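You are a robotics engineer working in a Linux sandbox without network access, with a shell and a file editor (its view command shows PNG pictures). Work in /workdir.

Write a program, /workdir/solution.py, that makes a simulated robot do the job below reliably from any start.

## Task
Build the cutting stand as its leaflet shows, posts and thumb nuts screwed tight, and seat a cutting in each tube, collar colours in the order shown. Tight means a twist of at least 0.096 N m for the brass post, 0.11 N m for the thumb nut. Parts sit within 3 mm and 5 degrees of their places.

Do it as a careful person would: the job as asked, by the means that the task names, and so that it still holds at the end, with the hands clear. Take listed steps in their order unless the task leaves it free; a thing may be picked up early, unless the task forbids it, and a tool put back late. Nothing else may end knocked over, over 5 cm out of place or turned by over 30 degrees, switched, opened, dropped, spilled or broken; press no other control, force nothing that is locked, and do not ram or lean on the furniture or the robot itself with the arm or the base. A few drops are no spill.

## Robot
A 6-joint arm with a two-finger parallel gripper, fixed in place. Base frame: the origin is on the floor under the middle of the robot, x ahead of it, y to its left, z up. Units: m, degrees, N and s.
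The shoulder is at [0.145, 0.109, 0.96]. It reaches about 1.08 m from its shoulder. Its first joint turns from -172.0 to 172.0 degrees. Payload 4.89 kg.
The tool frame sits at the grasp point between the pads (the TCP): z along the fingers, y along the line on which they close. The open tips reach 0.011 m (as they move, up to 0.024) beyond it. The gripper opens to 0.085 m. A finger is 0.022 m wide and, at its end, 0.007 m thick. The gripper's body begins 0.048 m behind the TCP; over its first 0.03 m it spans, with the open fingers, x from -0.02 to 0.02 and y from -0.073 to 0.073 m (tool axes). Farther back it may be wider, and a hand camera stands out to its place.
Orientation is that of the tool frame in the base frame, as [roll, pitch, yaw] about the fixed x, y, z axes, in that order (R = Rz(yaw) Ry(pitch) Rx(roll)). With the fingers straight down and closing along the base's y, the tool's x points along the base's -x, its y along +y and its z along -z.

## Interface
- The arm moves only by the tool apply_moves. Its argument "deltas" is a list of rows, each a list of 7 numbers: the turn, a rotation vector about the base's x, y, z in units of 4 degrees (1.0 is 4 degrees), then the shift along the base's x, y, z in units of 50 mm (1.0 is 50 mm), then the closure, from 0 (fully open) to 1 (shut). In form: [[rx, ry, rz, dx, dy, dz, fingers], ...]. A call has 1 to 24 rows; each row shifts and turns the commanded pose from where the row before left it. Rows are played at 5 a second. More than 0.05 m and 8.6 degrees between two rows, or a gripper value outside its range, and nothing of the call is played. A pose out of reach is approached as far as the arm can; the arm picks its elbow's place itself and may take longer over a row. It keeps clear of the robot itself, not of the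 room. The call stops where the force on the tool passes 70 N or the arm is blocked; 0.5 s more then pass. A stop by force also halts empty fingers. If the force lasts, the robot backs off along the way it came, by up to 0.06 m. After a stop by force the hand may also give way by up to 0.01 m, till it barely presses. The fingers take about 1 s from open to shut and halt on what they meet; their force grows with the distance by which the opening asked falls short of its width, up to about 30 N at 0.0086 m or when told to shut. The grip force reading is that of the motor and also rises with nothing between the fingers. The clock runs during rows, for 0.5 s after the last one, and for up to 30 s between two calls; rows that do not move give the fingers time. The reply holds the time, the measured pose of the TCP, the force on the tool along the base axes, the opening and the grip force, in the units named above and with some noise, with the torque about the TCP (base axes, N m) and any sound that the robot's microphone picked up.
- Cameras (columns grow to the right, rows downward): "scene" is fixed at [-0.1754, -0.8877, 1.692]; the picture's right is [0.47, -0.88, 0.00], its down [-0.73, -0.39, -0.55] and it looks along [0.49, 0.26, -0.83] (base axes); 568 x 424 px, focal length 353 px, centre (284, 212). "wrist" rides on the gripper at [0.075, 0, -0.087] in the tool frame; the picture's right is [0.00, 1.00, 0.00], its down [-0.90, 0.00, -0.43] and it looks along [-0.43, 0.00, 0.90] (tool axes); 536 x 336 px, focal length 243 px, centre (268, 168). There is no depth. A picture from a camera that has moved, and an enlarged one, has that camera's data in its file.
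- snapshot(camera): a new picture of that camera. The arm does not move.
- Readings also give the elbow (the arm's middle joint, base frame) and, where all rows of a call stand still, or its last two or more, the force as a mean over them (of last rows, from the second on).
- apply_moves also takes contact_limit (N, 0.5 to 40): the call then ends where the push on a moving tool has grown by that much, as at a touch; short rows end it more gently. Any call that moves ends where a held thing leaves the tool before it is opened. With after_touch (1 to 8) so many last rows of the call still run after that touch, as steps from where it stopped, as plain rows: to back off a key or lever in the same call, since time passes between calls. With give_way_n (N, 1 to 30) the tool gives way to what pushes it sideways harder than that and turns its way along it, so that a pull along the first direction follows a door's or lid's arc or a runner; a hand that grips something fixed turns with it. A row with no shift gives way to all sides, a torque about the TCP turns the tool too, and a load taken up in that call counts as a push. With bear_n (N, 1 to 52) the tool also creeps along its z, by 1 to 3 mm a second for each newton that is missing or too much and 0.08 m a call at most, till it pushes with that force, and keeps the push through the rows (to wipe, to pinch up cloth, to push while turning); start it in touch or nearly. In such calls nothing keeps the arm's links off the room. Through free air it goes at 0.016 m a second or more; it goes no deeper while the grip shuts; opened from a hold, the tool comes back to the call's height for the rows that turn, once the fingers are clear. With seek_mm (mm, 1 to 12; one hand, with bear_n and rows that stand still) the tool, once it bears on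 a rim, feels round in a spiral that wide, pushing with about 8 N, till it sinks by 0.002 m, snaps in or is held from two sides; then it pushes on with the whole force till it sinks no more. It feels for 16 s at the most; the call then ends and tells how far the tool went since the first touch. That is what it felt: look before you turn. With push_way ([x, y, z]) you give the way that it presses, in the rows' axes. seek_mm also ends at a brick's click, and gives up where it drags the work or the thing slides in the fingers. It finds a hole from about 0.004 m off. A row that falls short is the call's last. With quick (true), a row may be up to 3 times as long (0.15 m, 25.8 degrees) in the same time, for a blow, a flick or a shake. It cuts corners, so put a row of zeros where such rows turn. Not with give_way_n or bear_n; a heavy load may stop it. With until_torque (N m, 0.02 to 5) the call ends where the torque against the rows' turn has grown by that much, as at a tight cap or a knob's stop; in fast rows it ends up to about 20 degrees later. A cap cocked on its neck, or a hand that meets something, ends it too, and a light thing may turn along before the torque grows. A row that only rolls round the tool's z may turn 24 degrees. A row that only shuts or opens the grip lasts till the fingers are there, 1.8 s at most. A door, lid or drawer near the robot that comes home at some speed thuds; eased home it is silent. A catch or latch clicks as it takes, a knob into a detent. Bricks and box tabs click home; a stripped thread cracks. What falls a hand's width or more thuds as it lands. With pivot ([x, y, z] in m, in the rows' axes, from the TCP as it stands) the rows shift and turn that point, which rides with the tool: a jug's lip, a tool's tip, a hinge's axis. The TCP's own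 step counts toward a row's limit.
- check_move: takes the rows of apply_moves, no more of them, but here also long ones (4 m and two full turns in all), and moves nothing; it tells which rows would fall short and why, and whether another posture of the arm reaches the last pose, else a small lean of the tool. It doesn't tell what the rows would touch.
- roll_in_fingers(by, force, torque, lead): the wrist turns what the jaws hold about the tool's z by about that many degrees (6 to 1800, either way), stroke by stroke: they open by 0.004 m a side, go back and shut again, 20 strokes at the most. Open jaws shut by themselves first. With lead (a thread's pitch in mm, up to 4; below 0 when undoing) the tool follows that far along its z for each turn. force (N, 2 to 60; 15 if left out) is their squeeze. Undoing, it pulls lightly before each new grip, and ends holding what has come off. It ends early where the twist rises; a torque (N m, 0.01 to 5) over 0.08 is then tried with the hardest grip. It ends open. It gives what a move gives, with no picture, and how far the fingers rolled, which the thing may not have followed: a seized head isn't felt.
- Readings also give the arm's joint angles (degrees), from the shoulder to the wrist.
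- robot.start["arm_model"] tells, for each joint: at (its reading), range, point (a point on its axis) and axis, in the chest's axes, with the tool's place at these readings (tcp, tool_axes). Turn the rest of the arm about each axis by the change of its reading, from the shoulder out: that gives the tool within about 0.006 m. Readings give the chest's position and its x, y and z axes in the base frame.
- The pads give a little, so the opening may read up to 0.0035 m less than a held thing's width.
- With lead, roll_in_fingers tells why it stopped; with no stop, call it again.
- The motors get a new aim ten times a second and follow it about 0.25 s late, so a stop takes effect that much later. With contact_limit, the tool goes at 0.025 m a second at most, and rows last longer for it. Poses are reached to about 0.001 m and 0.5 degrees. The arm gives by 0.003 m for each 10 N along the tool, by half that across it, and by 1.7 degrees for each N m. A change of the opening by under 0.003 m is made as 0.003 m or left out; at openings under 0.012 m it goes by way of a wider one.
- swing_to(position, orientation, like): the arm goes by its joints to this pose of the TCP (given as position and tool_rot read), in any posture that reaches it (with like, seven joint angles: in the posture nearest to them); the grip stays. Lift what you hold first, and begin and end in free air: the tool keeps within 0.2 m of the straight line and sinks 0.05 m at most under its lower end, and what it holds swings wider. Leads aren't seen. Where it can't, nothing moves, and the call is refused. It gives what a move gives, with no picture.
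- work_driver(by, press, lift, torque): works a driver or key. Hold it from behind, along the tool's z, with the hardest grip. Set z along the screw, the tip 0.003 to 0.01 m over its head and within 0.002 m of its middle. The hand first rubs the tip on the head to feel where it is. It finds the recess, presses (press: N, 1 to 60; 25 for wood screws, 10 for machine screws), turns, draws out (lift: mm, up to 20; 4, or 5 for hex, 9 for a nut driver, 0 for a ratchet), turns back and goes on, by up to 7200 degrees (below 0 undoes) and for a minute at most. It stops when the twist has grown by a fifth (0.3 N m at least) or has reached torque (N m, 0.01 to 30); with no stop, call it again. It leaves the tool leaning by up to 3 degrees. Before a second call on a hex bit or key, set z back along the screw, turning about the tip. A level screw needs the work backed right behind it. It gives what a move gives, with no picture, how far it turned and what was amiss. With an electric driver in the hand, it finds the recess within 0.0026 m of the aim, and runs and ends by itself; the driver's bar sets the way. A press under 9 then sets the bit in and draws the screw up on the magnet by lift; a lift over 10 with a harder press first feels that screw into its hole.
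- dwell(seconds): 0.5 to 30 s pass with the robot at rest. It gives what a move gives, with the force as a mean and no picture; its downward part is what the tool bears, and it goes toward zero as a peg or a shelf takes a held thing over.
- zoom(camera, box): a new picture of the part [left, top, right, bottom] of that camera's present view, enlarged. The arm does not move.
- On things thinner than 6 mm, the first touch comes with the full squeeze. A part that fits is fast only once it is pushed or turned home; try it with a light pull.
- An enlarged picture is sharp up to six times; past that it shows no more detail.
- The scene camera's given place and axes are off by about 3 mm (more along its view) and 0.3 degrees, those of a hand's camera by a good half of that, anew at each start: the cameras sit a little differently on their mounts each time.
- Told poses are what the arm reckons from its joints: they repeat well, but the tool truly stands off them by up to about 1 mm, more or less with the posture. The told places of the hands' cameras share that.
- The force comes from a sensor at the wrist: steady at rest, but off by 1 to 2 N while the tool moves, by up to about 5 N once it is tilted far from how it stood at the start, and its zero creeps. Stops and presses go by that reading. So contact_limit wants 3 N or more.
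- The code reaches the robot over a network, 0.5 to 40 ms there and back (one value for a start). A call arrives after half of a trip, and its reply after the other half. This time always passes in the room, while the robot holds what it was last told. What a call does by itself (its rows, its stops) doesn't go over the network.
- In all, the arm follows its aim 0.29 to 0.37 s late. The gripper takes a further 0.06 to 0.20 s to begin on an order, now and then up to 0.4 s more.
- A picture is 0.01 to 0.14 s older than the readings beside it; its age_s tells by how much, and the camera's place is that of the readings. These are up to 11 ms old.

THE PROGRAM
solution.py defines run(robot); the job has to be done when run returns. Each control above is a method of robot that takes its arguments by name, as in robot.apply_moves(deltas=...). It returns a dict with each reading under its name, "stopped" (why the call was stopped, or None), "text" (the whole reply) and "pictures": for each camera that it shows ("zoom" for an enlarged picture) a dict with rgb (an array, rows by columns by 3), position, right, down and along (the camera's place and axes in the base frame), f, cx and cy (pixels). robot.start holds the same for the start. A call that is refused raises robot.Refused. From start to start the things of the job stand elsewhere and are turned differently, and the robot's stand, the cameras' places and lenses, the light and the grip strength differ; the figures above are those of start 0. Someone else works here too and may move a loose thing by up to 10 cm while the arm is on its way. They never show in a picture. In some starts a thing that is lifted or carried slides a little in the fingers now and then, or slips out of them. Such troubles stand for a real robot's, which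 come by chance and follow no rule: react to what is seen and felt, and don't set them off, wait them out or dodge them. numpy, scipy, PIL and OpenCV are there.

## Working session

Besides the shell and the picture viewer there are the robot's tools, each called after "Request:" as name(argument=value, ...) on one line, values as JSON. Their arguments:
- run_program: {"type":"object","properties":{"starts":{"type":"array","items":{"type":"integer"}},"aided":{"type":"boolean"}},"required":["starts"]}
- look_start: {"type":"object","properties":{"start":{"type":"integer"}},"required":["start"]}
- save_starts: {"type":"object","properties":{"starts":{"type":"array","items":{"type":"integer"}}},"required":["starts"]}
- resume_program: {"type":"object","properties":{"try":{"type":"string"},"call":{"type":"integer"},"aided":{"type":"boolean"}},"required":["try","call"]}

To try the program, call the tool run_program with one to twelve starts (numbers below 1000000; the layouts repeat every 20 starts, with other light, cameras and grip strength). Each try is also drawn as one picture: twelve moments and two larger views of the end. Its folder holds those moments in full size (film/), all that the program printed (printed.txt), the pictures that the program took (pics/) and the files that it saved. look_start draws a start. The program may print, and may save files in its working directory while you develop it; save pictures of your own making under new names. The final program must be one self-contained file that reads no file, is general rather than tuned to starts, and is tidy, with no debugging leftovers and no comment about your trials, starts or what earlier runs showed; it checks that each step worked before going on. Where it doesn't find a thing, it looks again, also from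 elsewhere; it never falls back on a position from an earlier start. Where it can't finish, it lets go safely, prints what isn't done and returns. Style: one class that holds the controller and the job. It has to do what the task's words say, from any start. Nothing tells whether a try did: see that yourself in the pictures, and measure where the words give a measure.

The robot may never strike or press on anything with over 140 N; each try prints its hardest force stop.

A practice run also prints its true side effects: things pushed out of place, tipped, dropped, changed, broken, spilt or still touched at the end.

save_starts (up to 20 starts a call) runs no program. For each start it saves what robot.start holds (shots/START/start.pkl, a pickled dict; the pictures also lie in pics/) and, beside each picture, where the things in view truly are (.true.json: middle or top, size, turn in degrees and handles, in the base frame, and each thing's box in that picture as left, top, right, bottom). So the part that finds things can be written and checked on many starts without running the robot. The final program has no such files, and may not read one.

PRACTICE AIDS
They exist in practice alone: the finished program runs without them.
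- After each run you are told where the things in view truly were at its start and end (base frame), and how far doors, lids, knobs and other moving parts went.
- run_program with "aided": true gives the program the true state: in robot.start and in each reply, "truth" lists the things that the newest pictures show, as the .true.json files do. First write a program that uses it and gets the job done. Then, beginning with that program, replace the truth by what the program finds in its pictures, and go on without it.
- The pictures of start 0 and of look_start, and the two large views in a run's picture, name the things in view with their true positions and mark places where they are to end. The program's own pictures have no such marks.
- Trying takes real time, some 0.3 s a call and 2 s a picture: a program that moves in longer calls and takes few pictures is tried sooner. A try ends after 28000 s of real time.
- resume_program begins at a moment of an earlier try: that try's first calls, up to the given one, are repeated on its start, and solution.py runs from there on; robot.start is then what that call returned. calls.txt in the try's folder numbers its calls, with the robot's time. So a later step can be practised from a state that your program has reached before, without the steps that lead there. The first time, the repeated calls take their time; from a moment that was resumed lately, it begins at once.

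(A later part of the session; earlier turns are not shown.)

```bash
cd /workdir && wc -l vis.py job.py hooks.py x2.py vis_033.py job_033.py && cat vis.py | head -520
```

```text
   538 vis.py
  1097 job.py
   106 hooks.py
    35 x2.py
   454 vis_033.py
  1097 job_033.py
  3327 total
"""Build the cutting stand: posts, rail, thumb nuts, tubes, then the cuttings in the leaflet's order.

Things are found by fitting their outlines to pictures from the hand's camera. Each part is lowered by feel,
and is looked at in the fingers and in its place. Lengths are in m and angles in degrees unless said otherwise.
"""
from collections import Counter, namedtuple
from copy import copy
from dataclasses import dataclass
from functools import lru_cache
from itertools import chain, islice, permutations, product, takewhile

import cv2
import numpy as np
from scipy.ndimage import maximum_filter
from scipy.optimize import least_squares
from scipy.spatial import ConvexHull
from scipy.spatial.transform import Rotation

UP = np.array([0.0, 0.0, 1.0])
DOWN = np.diag([-1.0, 1.0, -1.0])   # the hand with its fingers straight down
TABLE = 0.75                        # height of the table's top
CLEAR = TABLE + 0.185               # height above all parts, loose or built in
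TIP = 0.024                         # from the TCP to the ends of the nearly shut fingers
PAD = 0.011                         # half a finger's width
STUDS = (-0.141, 0.141)             # along the base, from left to right
WELLS = (-0.1, -0.05, 0.0, 0.05, 0.1)
TIGHT = 0.135                       # N m that a post or nut has to resist
IN_PLACE = 0.0025                   # how far from its seat a part may be seen
SQUEEZE = 0.0185                    # the opening asked round a foam collar
STEEP = 143                         # a hand whose tilt is less than this leans steeply
COLLARS = ("yellow", "white", "red", "blue", "orange")
TINTS = {"yellow": (1, 0.85, 0.36), "white": (1, 0.97, 0.96), "red": (1, 0.43, 0.4), "blue": (0.52, 0.65, 1),
         "orange": (1, 0.58, 0.3), "brass": (1, 0.73, 0.27), "glass": (0.77, 0.98, 0.94)}


# Geometry

def unit(v):
    return v / (np.linalg.norm(v, axis=-1, keepdims=True) + 1e-12)


def spin(axis, degrees):
    return Rotation.from_euler(axis, degrees, degrees=True).as_matrix()


def bearing(v):
    return float(np.degrees(np.arctan2(v[1], v[0])))


def wrap(degrees):
    return (degrees + 180) % 360 - 180


class Pose(namedtuple("Pose", "p R")):
    """A place and an orientation."""

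    def at(self, *point):
        return self.p + self.R @ np.array(point, float)

    def times(self, other):
        return Pose(self.at(*other.p), self.R @ other.R)

    def inverse(self):
        return Pose(-self.R.T @ self.p, self.R.T)

    def nudged(self, change):
        """Shifted along and turned (rad) about its own axes."""
        return self.times(Pose(change[:3], Rotation.from_rotvec(change[3:]).as_matrix()))

    def turned(self, degrees):
        return Pose(self.p, self.R @ spin("z", degrees))

    def swung(self, point, degrees):
        """Turned about the upright line through the point."""
        turn = spin("z", degrees)
        return Pose(point + turn @ (self.p - point), turn @ self.R)

    def raised(self, height):
        return Pose(self.p + height * UP, self.R)

    def flipped(self, height):
        """Turned end for end about the point of its z at this height."""
        return Pose(self.at(0, 0, 2 * height), self.R @ spin("y", 180))

    @property
    def yaw(self):
        return bearing(self.R[:, 0])

    @property
    def tilt(self):
        return float(np.degrees(np.arccos(np.clip(self.R[2, 2], -1, 1))))


def floor_grid(centre, radius, step):
    offsets = np.arange(-round(radius / step), round(radius / step) + 1) * step
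    x, y = np.meshgrid(offsets, offsets, indexing="ij")
    return centre + np.dstack([x, y, 0 * x])


def attitudes(tilts, spacing):
    """Orientations whose z is tilted by these angles, all the way round."""
    return [spin("z", yaw) @ spin("y", tilt) for tilt in tilts
            for yaw in np.linspace(0, 360, 1 + int(359 * np.sin(np.radians(tilt)) / spacing), endpoint=False)]


def distances(points, columns):
    """How far each point is from the nearest of these columns, each a pose and a corner of its top."""
    gaps = [np.ones(len(points))]
    for pose, corner in columns:
        q = (points - pose.p) @ pose.R
        gaps.append((np.c_[np.abs(q[:, :2]), q[:, 2]] - corner).max(1))
    return np.min(gaps, 0)


def hidden(points, eye, box):
    """Which of the points lie behind the box, a pose with two opposite corners, as seen from eye."""
    pose, corners = box
    crossings = (np.array(corners) - pose.inverse().at(*eye))[:, None] / ((points - eye) @ pose.R + 1e-12)
    enter, leave = crossings.min(0).max(1), crossings.max(0).min(1)
    return (enter < leave) & (enter < 0.995) & (leave > 0)


# The things' outlines: each row of edges is a point and the direction of the edge there

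Shape = namedtuple("Shape", "edges round")


def arc(radius, z, start=-180, end=180, x=0.0, count=16):
    a = np.radians(start + (np.arange(count) + 0.5) * (end - start) / count)
    c, s, o = np.cos(a), np.sin(a), np.zeros(count)
    return np.c_[x + radius * c, radius * s, z + o, -s, c, o]


def stroke(a, b, count):
    a, b = np.array(a, float), np.array(b, float)
    along = (np.arange(count)[:, None] + 0.5) / count
    return np.c_[a + along * (b - a), np.tile(unit(b - a), (count, 1))]


def flanks(radius, low, high, count, x=0.0):
    return np.vstack([stroke((x, y, low), (x, y, high), count) for y in (-radius, radius)])


def drum(radius, half, count):
    return np.vstack([flanks(radius, 0.001 - half, half - 0.001, count), arc(radius, -half, -90, 90, count=8),
                      arc(radius, half)])


def round_shape(*pieces):
    return Shape(np.vstack(pieces), True)


def slab(length, width):
    x, y, corner = length / 2, width / 2, 0.008
    return Shape(np.vstack([arc(0.0143, 0, x=well) for well in WELLS]
                           + [stroke((corner - x, s * y, 0), (x - corner, s * y, 0), 24) for s in (-1, 1)]
                           + [stroke((s * x, corner - y, 0), (s * x, y - corner, 0), 8) for s in (-1, 1)]), False)


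BASE = slab(0.31, 0.075)
HOLE = Shape(arc(0.0143, 0), False)
LEAFLET = Shape(np.vstack([stroke((-0.205, y, 0), (0.205, y, 0), 20) for y in (0, 0.297)]
                          + [stroke((x, 0.005, 0), (x, 0.292, 0), 20) for x in (-0.21, 0.21)]), False)
NUT_NECK = round_shape(arc(0.008, 0), arc(0.0038, 0, count=10))
TUBE_ENDS = round_shape(arc(0.0125, 0, count=24), arc(0.0115, -0.099), arc(0.0105, -0.105, count=8))


@dataclass(eq=False)
class Kind:
    """What the job knows of a kind of part. Heights count from the part's origin."""

    name: str
    width: float            # between the fingers
    half: tuple             # of its length and breadth
    low: float              # height of its foot
    middle: float           # height of the middle of its body
    high: float             # height of its top
    tips: float             # height of the fingertips in a grip
    slide: float            # how far it can slide down in that grip and still be held
    rest: float             # its origin over the base's top, as it waits in its holder
    lift: float             # how far up it is free of that holder
    seat: float             # its origin over the base's top, when built in
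    entry: float            # how far it goes into its seat
    thread: float           # how much of that is screwed
    sure: float             # the least rating of its outline in a close look
    shape: Shape            # its outline when upright
    fallen: Shape = None    # its outline, about its middle, when it lies
    skin: Shape = None      # points that have its colour

    @property
    def bounds(self):
        return (-self.half[0], -self.half[1], self.low), (*self.half, self.high)

    def centred(self, turn):
        """The outline, about its middle, that it shows in this orientation."""
        return self.fallen if turn[2, 2] < 0.85 else round_shape(self.shape.edges - (0, 0, self.middle, 0, 0, 0))


POST = Kind(
    "post", width=0.018, half=(0.009, 0.009), low=0.0, middle=0.035, high=0.091, tips=0.04, slide=0.05,
    rest=0.002, lift=0.03, seat=0.0, entry=0.012, thread=0.004, sure=0.6,
    shape=round_shape(flanks(0.009, 0.004, 0.066, 14), arc(0.009, 0, -70, 70, count=8),
                      arc(0.009, 0.07, -140, 140, count=12), flanks(0.003, 0.076, 0.089, 4)),
    fallen=round_shape(drum(0.009, 0.035, 14), flanks(0.003, 0.038, 0.055, 6)),
    skin=round_shape(flanks(0.005, 0.01, 0.06, 6, x=0.0075), arc(0.0065, 0.07, -120, 120, count=12)))
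RAIL = Kind(
    "rail", width=0.044, half=(0.155, 0.022), low=-0.012, middle=0.0, high=0.0, tips=-0.017, slide=0.016,
    rest=0.022, lift=0.03, seat=0.082, entry=0.021, thread=0.0, sure=0.6, shape=slab(0.31, 0.044))
NUT = Kind(
    "thumb nut", width=0.026, half=(0.013, 0.013), low=0.0, middle=0.0105, high=0.016, tips=0.004, slide=0.011,
    rest=0.002, lift=0.03, seat=0.082, entry=0.009, thread=0.006, sure=0.5,
    shape=round_shape(arc(0.012, 0.016, count=24), arc(0.0127, 0.0058, -70, 70, count=10)),
    fallen=round_shape(drum(0.0126, 0.0051, 4), arc(0.008, -0.0105, -90, 90, count=8), flanks(0.008, -0.01, -0.007, 2)),
    skin=round_shape(arc(0.008, 0.016), arc(0.01, 0.005, count=10), arc(0.013, 0.01, -60, 60, count=10)))
TUBE = Kind(
    "tube", width=0.027, half=(0.0135, 0.0135), low=0.0, middle=0.0525, high=0.105, tips=0.092, slide=0.012,
    rest=0.002, lift=0.115, seat=-0.008, entry=0.09, thread=0.0, sure=0.57,
    shape=round_shape(flanks(0.0135, 0.035, 0.1, 12), arc(0.0135, 0.105, count=24)),
    fallen=round_shape(flanks(0.0127, -0.046, 0.046, 14), arc(0.0115, -0.052, -90, 90, count=8), arc(0.0115, 0.052)),
    skin=round_shape(flanks(0.007, 0.01, 0.095, 8, x=0.0115)))
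CUTTING = Kind(
    "cutting", width=0.03, half=(0.015, 0.03), low=-0.066, middle=0.006, high=0.055, tips=0.002, slide=0.008,
    rest=0.077, lift=0.13, seat=0.097, entry=0.066, thread=0.0, sure=0.4,
    shape=round_shape(flanks(0.015, 0.001, 0.011, 3), arc(0.015, 0, -85, 85, count=14), arc(0.0148, 0.012, count=24)),
    fallen=round_shape(drum(0.015, 0.006, 3), flanks(0.0105, -0.014, -0.008, 2), arc(0.0105, -0.0145, -90, 90, count=6),
                       flanks(0.002, -0.06, -0.02, 7)),
    skin=round_shape(arc(0.015, 0.0065, -70, 70), arc(0.012, 0.013, -90, 90)))
SQUEEZED_COLLAR = round_shape(CUTTING.shape.edges * (1, 0.75, 1, 1, 0.75, 1))


def outline(shape, places, turn, eye):
    """Edge points and their directions for a shape at one or many places, as seen from eye.

    A round shape turns its x toward the eye; seen from below, its far side is mirrored in z.
    """
    places = np.asarray(places)[..., None, :]
    if not shape.round:
        points = places + shape.edges[:, :3] @ turn.T
        return points, np.broadcast_to(shape.edges[:, 3:] @ turn.T, points.shape)
    axis = turn[:, 2]
    side = unit(np.cross(axis, eye - places))
    front = np.cross(side, axis)
    e = shape.edges[..., None]
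    mirror = np.where((e[:, 0] < 0) & (e[:, 2] > 0) & ((eye - places) @ axis[:, None] < 0), -1, 1)
    return (places + e[:, 0] * front + e[:, 1] * side + mirror * e[:, 2] * axis,
            e[:, 3] * front + e[:, 4] * side + e[:, 5] * axis)


def lowest(shape, places, turn):
    """The height of a round shape's lowest point, for one or many places."""
    heights = shape.edges[:, 2] * turn[2, 2] - np.hypot(*shape.edges[:, :2].T) * np.hypot(*turn[:2, 2])
    return places[..., 2] + heights.min()


# Pictures

def camera_pose(picture):
    u, _, vt = np.linalg.svd([picture["right"], picture["down"], picture["along"]])
    return Pose(np.array(picture["position"], float), (u @ vt).T)


class View:
    """A picture with its camera, which has the pose mount in the frame of its carrier.

    depth tells for each pixel how far below the camera a point can be seen there.
    """

    def __init__(self, picture, carrier, mount, opening=None):
        self.rgb = picture["rgb"]
        self.tone = np.sqrt(self.rgb.astype(np.float32) + 4)
        self.light = cv2.GaussianBlur((self.rgb.astype(np.float32) / 255) ** 2.2 + 0.002, (0, 0), 0.8)
        self.f, self.centre = picture["f"], np.array([picture["cx"], picture["cy"]]) - 0.5
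        self.carrier = carrier
        self.remount(mount)
        self.depth = np.zeros(self.rgb.shape[:2], np.float32)
        self.depth[3:-3, 3:-3] = 9
        if opening is not None:
            self.hide_fingers(opening)

    def remount(self, mount):
        self.mount = mount
        self.eye, self.axes = self.carrier.times(mount)

    def hide_fingers(self, opening):
        y, z = opening / 2 - 0.0005, np.interp(opening, [0.03, 0.045, 0.06, 0.085], [0.026, 0.024, 0.021, 0.013])
        solids = [[(0.012, y, z), (0.012, y + 0.014, z), (0.016, y, -0.048), (0.016, y + 0.03, z - 0.036)],
                  [(0.02, y, z - 0.044), (0.016, y + 0.032, z - 0.032), (0.02, y, -0.07), (0.02, 0.085, -0.062)],
                  [(0.022, 0, -0.055), (0.022, 0.04, -0.055), (0.035, 0, -0.07)]]
        for solid, side in product(solids, (-1, 1)):
            self.hide([self.carrier.at(s * a, side * b, c) for a, b, c in solid for s in (-1, 1)], 0)

    def hide(self, corners, depth):
        pixels = np.clip(self.project(np.array(corners)), -2e4, 2e4).astype(np.int32)
        self.depth = np.minimum(self.depth, cv2.fillConvexPoly(self.depth.copy(), cv2.convexHull(pixels), depth))

    def project(self, points):
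        q = (points - self.eye) @ self.axes
        return self.centre + self.f * q[..., :2] / np.maximum(q[..., 2:], 1e-3)

    def normals(self, points, tangents, pixels):
        return unit(self.project(points + 1e-4 * tangents) - pixels)[..., ::-1] * [1, -1]

    def aim(self):
        """The point of the table that the camera looks at."""
        return self.eye + self.axes[:, 2] * (TABLE - self.eye[2]) / self.axes[2, 2]

    def sample(self, image, pixels):
        grid = np.clip(pixels, -9, 9999).astype(np.float32).reshape(-1, pixels.shape[-2], 2)
        values = cv2.remap(image, grid, None, cv2.INTER_LINEAR)
        return values.reshape(pixels.shape[:-1] + image.shape[2:])

    def shows(self, points, pixels):
        return self.sample(self.depth, pixels) > np.abs(self.eye[2] - points[..., 2])

    def scale(self, point):
        """Pixels to the metre at this point."""
        return self.f / np.linalg.norm(point - self.eye)

    @lru_cache(16)
    def grain(self, blur):
        """The direction of the picture's edges at twice its angle, of length 1 for a clear edge."""
        tone = cv2.GaussianBlur(self.tone, (0, 0), blur)
        gy, gx = np.gradient(tone, axis=(0, 1))
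        xx, yy, xy = (gx * gx).sum(2), (gy * gy).sum(2), (gx * gy).sum(2)
        return np.dstack([xx - yy, 2 * xy]) / (xx + yy + (0.2 / blur) ** 2)[..., None]

    def edges_near(self, points, tangents, reach):
        """The strongest edge across each outline point: its pixel, normal and weight."""
        pixels = self.project(points)
        normals = self.normals(points, tangents, pixels)
        span = max(2.0, reach * self.scale(points.mean(0)))
        steps = np.arange(-np.ceil(span) - 1, np.ceil(span) + 1.1, 0.5)
        line = pixels[:, None] + steps[:, None] * normals[:, None]
        sideways = normals[:, None, ::-1] * [1, -1]
        profile = np.mean([self.sample(self.light, line + k * sideways) for k in (-1.5, 0, 1.5)], 0)
        profile = 3.6 * profile / (profile.mean(1, keepdims=True) + 0.002) ** 0.77
        rise, steps = np.linalg.norm(profile[:, 2:] - profile[:, :-2], axis=2), steps[1:-1]
        peaks = np.zeros_like(rise, bool)
        peaks[:, 1:-1] = (rise[:, 1:-1] >= rise[:, 2:]) & (rise[:, 1:-1] > rise[:, :-2])
        best = np.clip(np.argmax(rise * peaks * np.exp(-0.5 * (steps / span) ** 2), 1), 1, len(steps) - 2)
        a, b, c = (rise[np.arange(len(points)), best + k] for k in (-1, 0, 1))
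        offset = steps[best] + 0.25 * np.clip((a - c) / np.minimum(a - 2 * b + c, -1e-6), -2, 2)
        found = pixels + offset[:, None] * normals
        usable = self.shows(points, pixels) & self.shows(points, found) & (b > 0.12) & (b >= np.maximum(a, c))
        return found, normals, usable * np.minimum(b / 0.5, 1)


def colours(views, points):
    """The linear colours that the views show at these points."""
    pixels = [view.project(points)[None] for view in views]
    return np.vstack([view.sample(view.light, q)[view.shows(points, q)] for view, q in zip(views, pixels)])


def tint(colour, white):
    """A colour without its brightness and without the cast of the light."""
    colour = (colour / white) ** (1 / 2.2)
    return colour / (colour.max(-1, keepdims=True) + 1e-9)


def patchiness(views, white, wanted, grid):
    """How well the views agree on a patch of the wanted tint at each of the grid's places."""
    patches = [np.zeros(grid.shape[:-1], np.float32)] * 2
    for view in views:
        match = np.exp(-np.sum((tint(view.light, white) - wanted) ** 2, 2) / 0.12 ** 2)
        match = (match * np.minimum((view.light / white).max(2) / 0.5, 1) ** 2).astype(np.float32)
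        scale = view.scale(view.aim())
        patch = cv2.GaussianBlur(match, (0, 0), 0.004 * scale) - 0.7 * cv2.GaussianBlur(match, (0, 0), 0.02 * scale)
        pixels = view.project(grid)
        patches.append(view.sample(patch, pixels) * view.shows(grid, pixels))
    third, second, first = np.sort(patches, 0)[-3:]
    return (np.sqrt(np.maximum(first * second, 0)) + 0.5 * third).ravel()


# Finding outlines in pictures; what is found comes as pairs of a rating and a pose

def likeness(views, shape, places, turn, blur):
    """How well the shape's outline lies on edges in the views (at most 1), for each of the places."""
    total, seen = np.zeros(len(places)), np.zeros(len(places))
    for view in views:
        middle = places + turn @ shape.edges[:, :3].mean(0)
        height, width = view.depth.shape
        inside = np.flatnonzero((np.abs(view.project(middle) / [width, height] - 0.5) < 0.7).all(1))
        if not len(inside):
            continue
        grain = view.grain(max(0.7, round(blur * view.scale(middle[inside].mean(0)), 1)))
        for batch in np.array_split(inside, 1 + len(inside) // 4000):
            points, tangents = outline(shape, places[batch], turn, view.eye)
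            pixels = view.project(points)
            n, g, shown = view.normals(points, tangents, pixels), view.sample(grain, pixels), view.shows(points, pixels)
            match = g[..., 0] * (n[..., 0] ** 2 - n[..., 1] ** 2) + g[..., 1] * 2 * n[..., 0] * n[..., 1]
            total[batch] += (match * shown).mean(1)
            seen[batch] += shown.mean(1)
    return total / np.maximum(seen, 0.4 * np.clip(len(views), 1, 3))


def rating(views, shape, pose):
    return float(likeness(views, shape, pose.p[None], pose.R, 0.0005)[0])


def best_first(found):
    return sorted(found, key=lambda item: -item[0])


def ranked(views, shape, poses):
    return best_first((rating(views, shape, pose), pose) for pose in poses)


def summits(scores, spacing, count):
    tops = np.argwhere((scores == maximum_filter(scores, 2 * spacing + 1)) & (scores > 0))
    return [tuple(i) for i in sorted(tops, key=lambda i: -scores[tuple(i)])[:count]]


def fit(views, shape, pose, slack, reaches=(0.003, 0.0015, 0.0008, 0.0005), mount=(0,) * 6):
    """Move the pose till the outline lies on edges, which are sought within each of the reaches in turn.

    slack is the expected error along and about the pose's axes (m, rad). mount is the same for the
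    camera's seat, and the views are left corrected by what is found for it.
    """
    slack = np.r_[slack, mount]
    free, seat = np.flatnonzero(slack), views[0].mount

    def moved(x):
        change = np.zeros(12)
        change[free] = x * slack[free]
        for view in views if any(mount) else ():
            view.remount(seat.nudged(change[6:]))
        return pose.nudged(change[:6])

    def misfit(x, edges):
        trial = moved(x)
        return np.concatenate([((view.project(outline(shape, *trial, view.eye)[0]) - pixels) * normals).sum(1) * weights
                               for view, (pixels, normals, weights) in zip(views, edges)] + [0.5 * x])

    best = np.zeros(len(free))
    for reach in reaches:
        now = moved(best)
        found = [view.edges_near(*outline(shape, *now, view.eye), reach) for view in views]
        best = least_squares(misfit, best, args=(found,), loss="cauchy", f_scale=max(0.5, 600 * reach), max_nfev=12).x
    return moved(best)


def find_slabs(views, shape, centre, radius, count=3, step=0.003):
    """The likeliest level poses of a slab with five holes."""
    grid = floor_grid(centre, radius, step)
    holes = likeness(views, HOLE, grid.reshape(-1, 3), np.eye(3), step / 2).reshape(grid.shape[:2])
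    yaws = np.arange(0, 180, 1.5)
    rows = np.array([sum(cv2.warpAffine(holes, np.c_[np.eye(2), well / step * spin("z", yaw)[1::-1, 0]], holes.shape)
                         for well in WELLS) for yaw in yaws])
    poses = [fit(views, shape, Pose(grid[i], spin("z", yaws[rows[:, i[0], i[1]].argmax()])),
                 (0.01, 0.01, 0.003, 0, 0, 0.05), (0.005, 0.003, 0.0015))
             for i in summits(rows.max(0), 8, count + 2)]
    return ranked(views, shape, poses)[:count]


def find_upright(views, shape, centre, radius, count, step=0.002):
    """The likeliest places of an upright round part."""
    grid = floor_grid(centre, radius, step)
    scores = likeness(views, shape, grid.reshape(-1, 3), np.eye(3), step / 2).reshape(grid.shape[:2])
    poses = [fit(views, shape, Pose(grid[i], np.eye(3)), (0.003, 0.003, 0, 0, 0, 0), (step, step / 2, 0.0006))
             for i in summits(scores, int(0.012 / step), count + 2)]
    return ranked(views, shape, poses)[:count]


def find_turned(views, shape, centre, radius, step, turns, slack, count):
    """The likeliest poses of a shape that may have any of these orientations."""
    grid = floor_grid(centre, radius, step)
    scores = np.array([likeness(views, shape, grid.reshape(-1, 3), turn, step / 2).reshape(grid.shape[:2])
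                       for turn in turns])
    poses = [fit(views, shape, Pose(grid[i, j], turns[k]), slack, (step, step / 2, step / 4, step / 8))
             for k, i, j in summits(scores, 2, count)]
    return ranked(views, shape, poses)


def find_tumbled(views, kind, places, count):
    """The likeliest poses of a round part at any tilt with its middle at these places, one to a spot."""
    turns = attitudes((0, 20, 45, 73, 90, 107, 135, 179), 15)
    shapes, axes = [kind.centred(turn) for turn in turns], np.array(turns)[:, :, 2]
    scores = np.zeros((len(turns), len(places)))
    for k, turn in enumerate(turns):
        possible = lowest(shapes[k], places, turn) > TABLE - 0.005
        odds = 0.85 if 0.1 < abs(turn[2, 2]) < 0.99 else 1
        scores[k, possible] = odds * likeness(views, shapes[k], places[possible], turn, 0.002)
    found = []
    while len(found) < count and scores.max(initial=0) > 0.1:
        spot = np.linalg.norm(places - places[scores.max(0).argmax()], axis=1) < 0.022
        near, fits, tried = scores * spot, [], []
        while near.max() > 0.5 * scores.max():
            k, i = np.unravel_index(near.argmax(), near.shape)
            tilted_alike = np.abs(axes[:, 2] - axes[k, 2]) < 0.01
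            near[tilted_alike & ((axes @ axes[k] > 0.85) | tilted_alike[tried].any())] = 0
            tried.append(k)
            pose = fit(views, shapes[k], Pose(places[i], turns[k]), (0.003, 0.003, 0.003, 0.1, 0.1, 0),
                       (0.005, 0.003, 0.0015, 0.0008, 0.0005))
            fits.append((rating(views, shapes[k], pose) * (lowest(shapes[k], *pose) > TABLE - 0.005),
                         Pose(pose.at(0, 0, -kind.middle), pose.R)))
        found.append(best_first(fits)[0])
        scores[:, spot] = 0
    return best_first(found)


def mouth_rating(views, tube):
    """How well the views show the tube's open rim at its top and its thick bottom at its foot."""
    mouth = Pose(tube.at(0, 0, TUBE.high), tube.R)
    mouth = fit(views, TUBE_ENDS, mouth, (0.0007, 0.0007, 0.0007, 0.01, 0.01, 0), (0.001, 0.0005))
    return rating(views, TUBE_ENDS, mouth)


def upended(views, nut):
    """The pose of the nut as standing on its cap if the views show its neck on top, else None."""
    for _, neck in find_upright(views, NUT_NECK, nut.at(0, 0, NUT.middle) + NUT.middle * UP, 0.006, 1, 0.001):
        neck = fit(views, NUT_NECK, neck, (0.002, 0.002, 0.002, 0, 0, 0), (0.002, 0.001, 0.0005))
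        if rating(views, NUT_NECK, neck) > 0.42:
            return neck.flipped(0)
    return None


def paleness(views, leaflet):
    """The share of the leaflet's outline at which the views are much paler inside than outside."""
    middle = LEAFLET.edges[:, :3].mean(0)
    rims = np.array([leaflet.p + (middle + k * (LEAFLET.edges[:, :3] - middle)) @ leaflet.R.T for k in (0.97, 1.04)])
```

```bash
cd /workdir && sed -n 520,540p vis.py; sed -n 1,420p job.py
```

```text
    rims = np.array([leaflet.p + (middle + k * (LEAFLET.edges[:, :3] - middle)) @ leaflet.R.T for k in (0.97, 1.04)])
    paler = []
    for view in views:
        pixels = view.project(rims)
        inside, outside = view.sample(view.light, pixels).sum(2)
        paler += list((inside > 1.5 * outside)[view.shows(rims, pixels).all(0)])
    return np.sum(paler) / max(len(paler), 40)


def find_leaflet(views, base):
    """The likeliest pose of a leaflet that leans near the base: x along its foot, y up the sheet."""
    turns = [spin("z", bearing(base.p) - 90 + yaw) @ spin("x", 60) for yaw in range(-60, 61, 4)]
    slack = (0.01, 0.003, 0.01, 0.02, 0.05, 0.03)
    found = find_turned(views, LEAFLET, np.r_[base.p[:2], TABLE + 0.004], 0.42, 0.012, turns, slack, 8)
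    by_one_panel = [Pose(pose.at(x, 0, 0), pose.R) for _, pose in found[:2] for x in (-0.11, -0.1, 0.1, 0.11)]
    found += ranked(views, LEAFLET, [fit(views, LEAFLET, pose, slack, (0.012, 0.006, 0.003, 0.0015))
                                     for pose in by_one_panel])
    return max((((score + paleness(views, pose)) / 2, pose) for score, pose in found),
               key=lambda item: item[0], default=(0.0, None))


DOWN = np.diag([-1.0, 1.0, -1.0])
CLEAR = TABLE + 0.185
STUDS = (-0.141, 0.141)
WELLS = (-0.1, -0.05, 0.0, 0.05, 0.1)
TINTS = {"yellow": (1, 0.85, 0.36), "white": (1, 0.97, 0.96), "red": (1, 0.43, 0.4), "blue": (0.52, 0.65, 1),
         "orange": (1, 0.58, 0.3), "brass": (1, 0.73, 0.27), "glass": (0.77, 0.98, 0.94)}
COLLARS = ("yellow", "white", "red", "blue", "orange")
TIGHT = 0.135
SQUEEZE = 0.0185
IN_PLACE = 0.0025

# Lengths in m. half: of the part's length and breadth; rest: height of its origin over the base's top as
# laid out; seat: the same when built; tips, low, middle, high: heights over the origin of the fingertips in a
# grip, of the part's foot, of the middle of its body and of its top; entry: how far it goes into its place;
# thread: how much of that is screwed; lift: how far up it is free of its holder; slide: how far it can slide
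# down and still be held. sure: the least rating of its outline in a close look.
Kind = make_dataclass("Kind", """name shape fallen skin
    width half rest seat tips low middle high entry thread lift slide sure""".split(), eq=False)
POSTS = Kind("post", POST, FALLEN_POST, np.vstack([flanks(0.005, 0.01, 0.06, 6) + (0.0075, 0, 0, 0, 0, 0), arc(0.0065, 0.07, -120, 120, count=12)]),
             0.018, (0.009, 0.009), 0.002, 0.0, 0.04, 0.0, 0.035, 0.091, 0.012, 0.004, 0.03, 0.05, 0.6)
NUTS = Kind("thumb nut", NUT, FALLEN_NUT, np.vstack([arc(0.008, 0.016), arc(0.01, 0.005, count=10), arc(0.013, 0.01, -60, 60, count=10)]),
            0.026, (0.013, 0.013), 0.002, 0.082, 0.004, 0.0, 0.0105, 0.016, 0.009, 0.006, 0.03, 0.011, 0.5)
RAILS = Kind("rail", RAIL, None, None,
             0.044, (0.155, 0.022), 0.022, 0.082, -0.017, -0.012, 0.0, 0.0, 0.021, 0.0, 0.03, 0.016, 0.6)
TUBES = Kind("tube", TUBE, FALLEN_TUBE, flanks(0.007, 0.01, 0.095, 8) + (0.0115, 0, 0, 0, 0, 0),
             0.027, (0.0135, 0.0135), 0.002, -0.008, 0.092, 0.0, 0.0525, 0.105, 0.09, 0.0, 0.115, 0.012, 0.57)
CUTTINGS = Kind("cutting", COLLAR, FALLEN_CUTTING, np.vstack([arc(0.015, 0.0065, -70, 70), arc(0.012, 0.013, -90, 90)]),
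                0.03, (0.015, 0.03), 0.077, 0.097, 0.002, -0.066, 0.006, 0.055, 0.066, 0.0, 0.13, 0.008, 0.4)
Step = namedtuple("Step", "kind x colour")
Posture = namedtuple("Posture", "reach swing roll joints")
HAND = np.array([(0, y, z) for y in (-0.04, 0.04) for z in (0.02,)] + [(0, y, -0.05) for y in (-0.075, 0.075)]
                + list(product((0.06, 0.1), (-0.03, 0.03), (-0.07, -0.11)))
                + list(product((-0.045, 0.045), (-0.045, 0.045), (-0.09, -0.18))))


class Unfinished(Exception):
    """A step could not be done."""


class Slipped(Exception):
    """The held part has moved in the fingers or left them."""


def tool(heading, lean=0.0):
    """The hand with its camera looking along heading and its fingers leaning that way from straight down."""
    return spin("z", heading) @ spin("y", -lean) @ DOWN


def closure(width):
    return float(np.clip(1 - width / 0.085, 0, 1))


def bounds(kind):
    return (-kind.half[0], -kind.half[1], kind.low), (*kind.half, kind.high)


@lru_cache
def hand_points(opening):
    """Points all over the outside of the hand and its camera."""
    y = opening / 2
    heights, xs, ys = np.transpose([(-0.19, 0.045, 0.045), (-0.09, 0.04, 0.045), (-0.075, 0.02, 0.066), (-0.045, 0.02, 0.066),
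                                    (-0.012, 0.014, y + 0.028), (0.0, 0.011, y + 0.011), (0.024, 0.011, y + 0.007)])
    return np.array([(u * np.interp(z, heights, xs), v * np.interp(z, heights, ys), z)
                     for z in np.arange(0.024, -0.19, -0.008) for u in (-1, 0, 1)
                     for v in ((-1, 1) if z > -0.048 else (-1, -0.5, 0, 0.5, 1))]
                    + list(product((0.06, 0.075, 0.09), (-0.03, 0, 0.03), (-0.078, -0.11))))


def distances(points, columns):
    """How far each point is from the nearest of these columns, each a pose and a corner of its top."""
    gaps = [np.ones(len(points))]
    for pose, corner in columns:
        q = (points - pose.p) @ pose.R
        gaps.append((np.c_[np.abs(q[:, :2]), q[:, 2]] - corner).max(1))
    return np.min(gaps, 0)


def title(step):
    return f"{step.colour or ''} {step.kind.name} at {1000 * step.x:+.0f} mm".strip()


class StandBuilder:
    """Drives the arm and builds the cutting stand."""

    def __init__(self, robot):
        self.robot = robot
        self.reply = dict(robot.start)
        self.fingers = 0.0
        self.lens = robot.start["pictures"]["wrist"]
        self.mount = self.hand.inverse().times(camera_pose(self.lens))
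        self.root = robot.start["chest position"] + np.array(robot.start["arm_model"]["point"][0])
        self.base = self.leaflet = self.white = self.middle = self.row = self.held = self.source = None
        self.first_views, self.survey_views, self.stock, self.surveys, self.misses = [], [], {}, 0, 0
        self.steps, self.built, self.homes, self.waiting = [], [], [], []

    # The arm

    def call(self, control, **arguments):
        self.reply.update(getattr(self.robot, control)(**arguments))
        if self.held and control == "apply_moves" and "left the tool" in (self.reply["stopped"] or ""):
            raise Slipped
        return self.reply["stopped"]

    @property
    def hand(self):
        return Pose(np.array(self.reply["position"]), spin("xyz", self.reply["tool_rot"]))

    def azimuth(self, point):
        return bearing(point - self.root)

    def posture(self, hand):
        """The reach (m) and the swing toward the robot's body left at this pose, the wrist's roll and its joints."""
        wrist = hand.at(0, 0, -0.242) - self.root
        swing = bearing(wrist) - np.degrees(np.arcsin(0.134 / max(np.hypot(*wrist[:2]), 0.2)))
        across = spin("z", swing)[:, 1]
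        link = unit(np.cross(hand.R[:, 2], across))
        roll = np.degrees(np.arctan2(hand.R[:, 2] @ np.cross(hand.R[:, 0], link), -link @ hand.R[:, 0]))
        arm = wrist - 0.1 * link - 0.134 * across
        stretch = np.linalg.norm(arm)
        shoulder = np.degrees(np.arccos(arm[2] / stretch) - np.arccos(min((stretch + 0.027 / stretch) / 0.85, 1)))
        return Posture(0.811 - stretch, swing + np.interp(shoulder, [22, 42, 50], [104, 113, 120]), roll,
                       self.root + np.array([wrist, wrist - 0.1 * link, arm + 0.067 * across, arm]))

    def load(self):
        """The corners of the hand and of what it holds, in the hand's frame."""
        if self.held is None:
            return HAND
        kind, inside = self.held
        return np.vstack([HAND, [inside.at(*corner) for corner in product(*zip(*bounds(kind)))]])

    def room(self, hand):
        """How far the hand and its load are from coming too near the leaflet."""
        if self.leaflet is None:
            return 1.0
        q = (hand.p + self.load() @ hand.R.T - self.leaflet.p) @ self.leaflet.R
        gap = np.c_[np.abs(q[:, 0]) - 0.21, q[:, 1] - 0.3, q[:, 2]]
        return float(np.linalg.norm(np.maximum(gap, 0), axis=1).min() + min(gap.max(1).min(), 0)) - 0.012

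    def feasible(self, hand, slack=0.0):
        reach, swing, roll, _ = self.posture(hand)
        return min(reach, self.room(hand)) > -slack and swing > 0 and abs(roll) < 168

    def clearance(self, hand, opening=None):
        """How far hand and wrist are from coming too near the known things; the fingers count if their opening is given."""
        points = hand_points(opening or 0.03)
        points = points if opening else points[points[:, 2] < -0.03]
        columns = [(self.base, (0.155, 0.0375, 0)), (Pose(TABLE * UP, np.eye(3)), (9, 9, 0)),
                   (Pose(self.leaflet.at(0, 0.15, 0), self.leaflet.R), (0.21, 0.15, 0))]
        columns += [(pose, bounds(kind)[1]) for kind, pose in self.parts()]
        columns += [(pose, (0.031, 0.026, 0.025 * (kind is TUBES))) for kind, pose in self.homes if kind in (TUBES, CUTTINGS)]
        margins = np.r_[np.interp(points[:, 2], [-0.05, 0.024], [0.007, 0.0005]), [0.065] * 4]
        return (distances(np.vstack([hand.p + points @ hand.R.T, self.posture(hand).joints]), columns) - margins).min()

    def play(self, poses, rest=0, stride=0.042, **options):
        """Send the hand through these poses in straight pieces; tells why it stopped, if it did."""
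        rows, before = [], self.hand
        for pose in poses:
            turn = Rotation.from_matrix(pose.R @ before.R.T).as_rotvec(degrees=True)
            shift = pose.p - before.p
            count = int(max(np.linalg.norm(shift) / stride, np.linalg.norm(turn) / 8.2)) + 1
            rows += [[*(turn / count / 4), *(shift / count / 0.05), self.fingers]] * count
            before = pose
        rows = np.array(rows + [[0] * 6 + [self.fingers]] * rest, float).tolist()
        for first in range(0, len(rows), 24):
            if self.call("apply_moves", deltas=rows[first:first + 24], **options):
                break
        return self.reply["stopped"]

    def shift(self, vector, **options):
        return self.play([Pose(self.hand.p + vector, self.hand.R)], **options)

    def feel(self, height, limit=5, stride=0.005):
        """Go straight up or down to this height, or till the hand meets something; tells whether it did."""
        return bool(self.shift((height - self.hand.p[2]) * UP, stride=stride, contact_limit=limit))

    def settle(self, goal):
        """Go to the goal and work off what the joints' friction leaves of the way."""
        self.play([goal])
        for _ in range(3):
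            hand = self.hand
            turn = Rotation.from_matrix(goal.R @ hand.R.T)
            if np.linalg.norm((goal.p - hand.p)[:2]) < 0.0006 and np.degrees(turn.magnitude()) < 0.4:
                break
            self.play([Pose(hand.p + 0.7 * (goal.p - hand.p), (turn ** 0.7).as_matrix() @ hand.R)])

    def cruise(self, turn):
        """The height at which the hand and its load pass over everything but the leaflet."""
        return CLEAR - min((self.load() @ turn.T)[:, 2].min(), -0.024)

    def travel(self, goal, rest=0):
        """Go up, across and down to the goal, clear of the leaflet; tells whether the hand got there."""
        ends = []
        for pose in (self.hand, goal):
            angles = Rotation.from_matrix(pose.R @ DOWN).as_euler("ZYX", degrees=True)
            middle = self.azimuth(pose.p) - 10 - self.posture(pose).roll
            angles[0] = middle + wrap(angles[0] - middle)
            ends.append(np.r_[pose.p, angles])
        high = [np.r_[end[:2], max(end[2], self.cruise(spin("ZYX", end[3:]) @ DOWN)), end[3:]] for end in ends]
        path = []
        for a, b in zip([ends[0]] + high, high + [ends[1]]):
            count = int(np.ceil(max(np.linalg.norm((b - a)[:3]) / 0.04, np.linalg.norm((b - a)[3:]) / 8)))
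            path += [self.eased(Pose(q[:3], spin("ZYX", q[3:]) @ DOWN)) for q in np.linspace(a, b, count + 1)[1:]]
        if self.play(path[:-1] + [goal], rest):
            raise Unfinished("the arm was stopped on its way: " + str(self.reply["stopped"]))
        return np.linalg.norm(self.hand.p - goal.p) < 0.006

    def eased(self, hand):
        """The pose, drawn in as far as the reach, the robot's body and the leaflet demand."""
        for _ in range(80):
            reach, swing, *_ = self.posture(hand)
            if swing < -0.5:
                hand = hand.swung(self.root, 0.5)
            elif min(reach, self.room(hand)) < -0.002:
                hand = Pose(hand.p + 0.004 * unit((self.root - hand.p) * [1, 1, 0]), hand.R)
            else:
                break
        return hand

    def grip(self, width):
        self.fingers = closure(width)
        for _ in range(3):
            if not self.play([], 1):
                break
        return self.reply["grip_width"]

    # The eyes

    def picture(self, point, half):
        """A picture by the hand's camera, enlarged to show half (m) above and below the point."""
        x, y, z = self.hand.times(self.mount).inverse().at(*point)
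        size, scale = np.array(self.lens["rgb"].shape[1::-1], float), self.lens["f"] / max(z, 0.01)
        extent = size / 2 * np.clip(2 * half * scale / size[1], 1 / 6, 1)
        middle = np.clip([self.lens["cx"] + scale * x, self.lens["cy"] + scale * y], extent, size - extent)
        self.call("zoom", camera="wrist", box=[*(middle - extent).tolist(), *(middle + extent).tolist()])
        return View(self.reply["pictures"]["zoom"], self.hand, self.mount, self.reply["grip_width"])

    def viewpoint(self, point, heading, distance, slant):
        """A pose from which the camera sees the point along heading, at least this slanted; or None."""
        for extra in range(0, 41, 4):
            turn = tool(heading, max(slant + extra - 16, 0))
            sight = tool(heading, slant + extra)[:, 2]
            hand = Pose(point - distance * sight - turn @ self.mount.p, turn)
            hand = Pose(hand.p + sight * min(0, (self.cruise(turn) - hand.p[2]) / sight[2]), turn)
            if self.feasible(hand) and self.room(hand) > 0.02:
                return hand
        return None

    def look(self, point, headings, distance, slant, half, count=1):
        """Pictures of the point along the first few of these headings that the arm can take."""
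        views = []
        for heading in headings:
            hand = self.viewpoint(point, heading, distance, slant)
            if hand is not None and len(views) < count and self.travel(hand, 2):
                views.append(self.picture(point, half))
        return views

    def survey(self):
        """Look over the whole work area, each time from other places."""
        skew = (15, -20, 35)[self.surveys % 3]
        self.surveys += 1
        self.survey_views, self.stock = [], {}
        for radius, way in ((0.56, 1), (0.78, -1)):
            for offset in (-27 * way, 0, 27 * way):
                azimuth = self.azimuth(self.middle) + offset
                point = self.root * [1, 1, 0] + spin("z", azimuth)[:, 0] * radius + (TABLE + 0.04) * UP
                self.survey_views += self.look(point, (azimuth + way * skew, azimuth), 0.42, 18, 1)

    def shade(self, views, kind, pose):
        """For each named colour, the share of the part's skin that has it."""
        skin = Shape(kind.skin, True)
        seen = np.vstack([colours([view], outline(skin, *pose, view.eye)[0]) for view in views])
        tints = tint(seen, self.white)
        return {name: np.sum(np.linalg.norm(tints - value, axis=1) < 0.19) / max(len(tints), 1)
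                for name, value in TINTS.items()}

    def has_colour(self, views, kind, pose, colour):
        if kind is RAILS or kind is TUBES and pose.tilt < 45:
            return True
        shares = self.shade(views, kind, pose)
        if kind is CUTTINGS:
            return shares[colour] > 0.2 and colour == max(COLLARS, key=shares.get)
        return shares["glass" if kind is TUBES else "brass"] > 0.25

    def search(self, views, kind, centre, radius, colour=None, step=0.002):
        """The upright parts of this kind that the views show around the centre, the clearest first."""
        if kind is RAILS:
            found = find_slabs(views, RAIL, centre, radius)
        else:
            found = find_upright(views, kind.shape, centre, radius, 3 + int(25 * radius), step)
        return [(score, pose) for score, pose in found if score > 0.4 and self.has_colour(views, kind, pose, colour)]

    def on_stand(self, point):
        return bool(np.all(np.abs(self.base.inverse().at(*point)[:2]) < (0.16, 0.04)))

    # The base and the leaflet

    def find_base(self):
        """Find the leaflet and the base, and find out from the base how the hand's camera truly sits."""
        scene = self.robot.start["pictures"]["scene"]
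        scene = View(scene, camera_pose(scene), Pose(np.zeros(3), np.eye(3)))
        self.middle = scene.hit(scene.centre, TABLE * UP)
        for _ in range(4):
            self.survey()
            for _, guess in find_slabs(self.survey_views, BASE, self.middle + 0.021 * UP, 0.55, 2):
                score, leaflet = find_leaflet(self.survey_views, guess)
                self.note("leaflet", score, leaflet)
                if score > 0.7:
                    self.leaflet = leaflet
                    if self.measure_base(guess):
                        return
                    break
        raise Unfinished("the base and its leaflet were not found")

    def measure_base(self, guess):
        azimuth = self.azimuth(guess.p)
        views = self.look(guess.p, azimuth + np.array([140, 70]), 0.3, 8, 0.17, 2)
        views += self.look(guess.p, [azimuth], 0.3, 45, 0.17)
        views += self.look(guess.p, azimuth - np.array([70, 140]), 0.3, 8, 0.17, 2)
        views += self.look(guess.p, [azimuth], 0.45, 15, 0.17)
        pose = find_slabs(views, BASE, guess.p, 0.2)[0][1]
        self.fingers = closure(0.05)
        for heading in (None, pose.yaw, pose.yaw + 180):
            if heading is not None:
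                hand = Pose(pose.raised(0.06).p, tool(heading))
                if not self.feasible(hand):
                    continue
                self.travel(hand, 2)
                views.append(self.picture(pose.p, 1))
            pose = fit(views, BASE, pose, (0.005, 0.005, 0.005, 0, 0, 0.02), (0.006, 0.004, 0.002, 0.001, 0.0006),
                       (0.002, 0.002, 0.002, 0.004, 0.004, 0.004))
            self.note("base", min(rating([view], BASE, pose) for view in views), pose, views[0].mount.p * 1000)
            if min(rating([view], BASE, pose) for view in views) < 0.5:
                return False
        self.base, self.mount = pose, views[0].mount
        for view in self.survey_views:
            view.remount(self.mount)
        spots = [pose.at(x, y, 0) for x in np.linspace(-0.12, 0.12, 13) for y in (-0.026, 0.026)]
        self.white = np.median(colours(views, np.array(spots)), 0)
        return True

    def find_front(self):
        """Turn the base's frame so that its nameplate is on the side of negative y."""
        for distance in (0.3, 0.36):
            for base in sorted((self.base, self.base.turned(180)),
                               key=lambda pose: -pose.R[:, 1] @ (pose.p - self.root)):
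                for view in self.look(base.at(0, -0.0375, -0.011), base.yaw + np.array([90, 65, 115]), distance, 35, 0.06):
                    plate, beside = (colours([view], np.array([base.at(s * x, -0.038, z) for x in xs for s in (-1, 1)
                                                               for z in (-0.008, -0.011, -0.014)]))
                                     for xs in (np.linspace(0.002, 0.03, 8), np.linspace(0.048, 0.07, 8)))
                    if min(len(plate), len(beside)) < 10:
                        continue
                    blue = tint(np.median(plate, 0), np.median(beside, 0))[2]
                    self.note("plate", blue)
                    if blue < 0.75 or blue > 0.92:
                        self.base = base if blue < 0.75 else base.turned(180)
                        return
        raise Unfinished("the nameplate was not made out")

    def read_order(self):
        """The collar colours, from left to right as the leaflet's last two drawings show them."""
        spots = np.array([[(x + 0.0137 * k + dx, y - 0.00194 * k + dy, 0) for x, y in ((-0.0776, 0.0752), (0.0229, 0.081))
                           for dx in (-0.0025, 0.0025) for dy in (-0.001, 0.001)] for k in range(5)])
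        wanted = np.array([TINTS[name] for name in COLLARS])
        for skew, slant in ((0, 48), (-15, 40), (15, 40)):
            for view in self.look(self.leaflet.at(0, 0.08, 0), self.leaflet.yaw + 90 + skew + np.array([0, -25, 25]),
                                  0.38, slant, 0.075):
                costs = dict.fromkeys(permutations(range(5)), np.inf)
                for dx, dy in product(np.arange(-0.005, 0.0051, 0.001), np.arange(-0.007, 0.0071, 0.001)):
                    pixels = view.project(self.leaflet.p + (spots + (dx, dy, 0)) @ self.leaflet.R.T)
                    tints = tint(view.sample(view.light, pixels), self.white)
                    misses = np.linalg.norm(tints[:, :, None] - wanted, axis=3).mean(1)
                    for order in costs:
                        costs[order] = min(costs[order], misses[range(5), order].mean())
                best, second = sorted(costs, key=costs.get)[:2]
                self.note("order", [COLLARS[i] for i in best], costs[best], costs[second])
                if costs[best] < 0.15 and costs[second] > costs[best] + 0.025:
                    return [COLLARS[i] for i in best]
        raise Unfinished("the order of the collars could not be read from the leaflet")

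    def seat(self, step):
        return Pose(self.base.at(step.x, 0, step.kind.seat), self.base.R)

    def parts(self):
        """The kinds and poses of the parts that are built in or still wait in their holders."""
        return self.waiting + [(step.kind, self.seat(step)) for step in self.built]

    def stand_shape(self, base, view):
        """The edges of the stand as built so far that the view would show, in the base's frame."""
        edges, boxes = [BASE.edges], []
        for kind, x, _ in self.built:
            top = {POSTS.name: arc(0.009, 0.07), RAILS.name: RAIL.edges, NUTS.name: arc(0.012, 0.016)}.get(kind.name)
            if top is not None:
                edges.append(top + (x, 0, kind.seat, 0, 0, 0))
            low, high = bounds(kind)
            low, high = (*low[:2], max(low[2], -0.012)), (*high[:2], 0.068 if kind is POSTS else high[2])
            boxes.append((Pose(base.at(x, 0, kind.seat), base.R), (low, high)))
        if self.held:
            boxes.append((view.carrier.times(self.held[1]), bounds(self.held[0])))
        edges = np.vstack(edges)
        points = base.p + edges[:, :3] @ base.R.T
        shown = view.shows(points, view.project(points))
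        for box in boxes:
            shown &= ~hidden(points, view.eye, box)
        return Shape(edges[shown], False)

    def across(self):
        """The headings from which the stand is seen best, the robot's own side first."""
        azimuth = self.azimuth(self.base.p)
        return [*sorted(self.base.yaw + np.array([90, -90]), key=lambda heading: abs(wrap(heading - azimuth))), azimuth]

    def fit_stand(self, view, guess):
        """The pose of the stand near the guess that suits the view best, and its rating."""
        shape = self.stand_shape(guess, view)
        if len(shape.edges) < 26:
            return 0.0, guess
        pose = fit([view], shape, guess, (0.003, 0.003, 0, 0, 0, 0.02))
        return rating([view], shape, pose), pose
```

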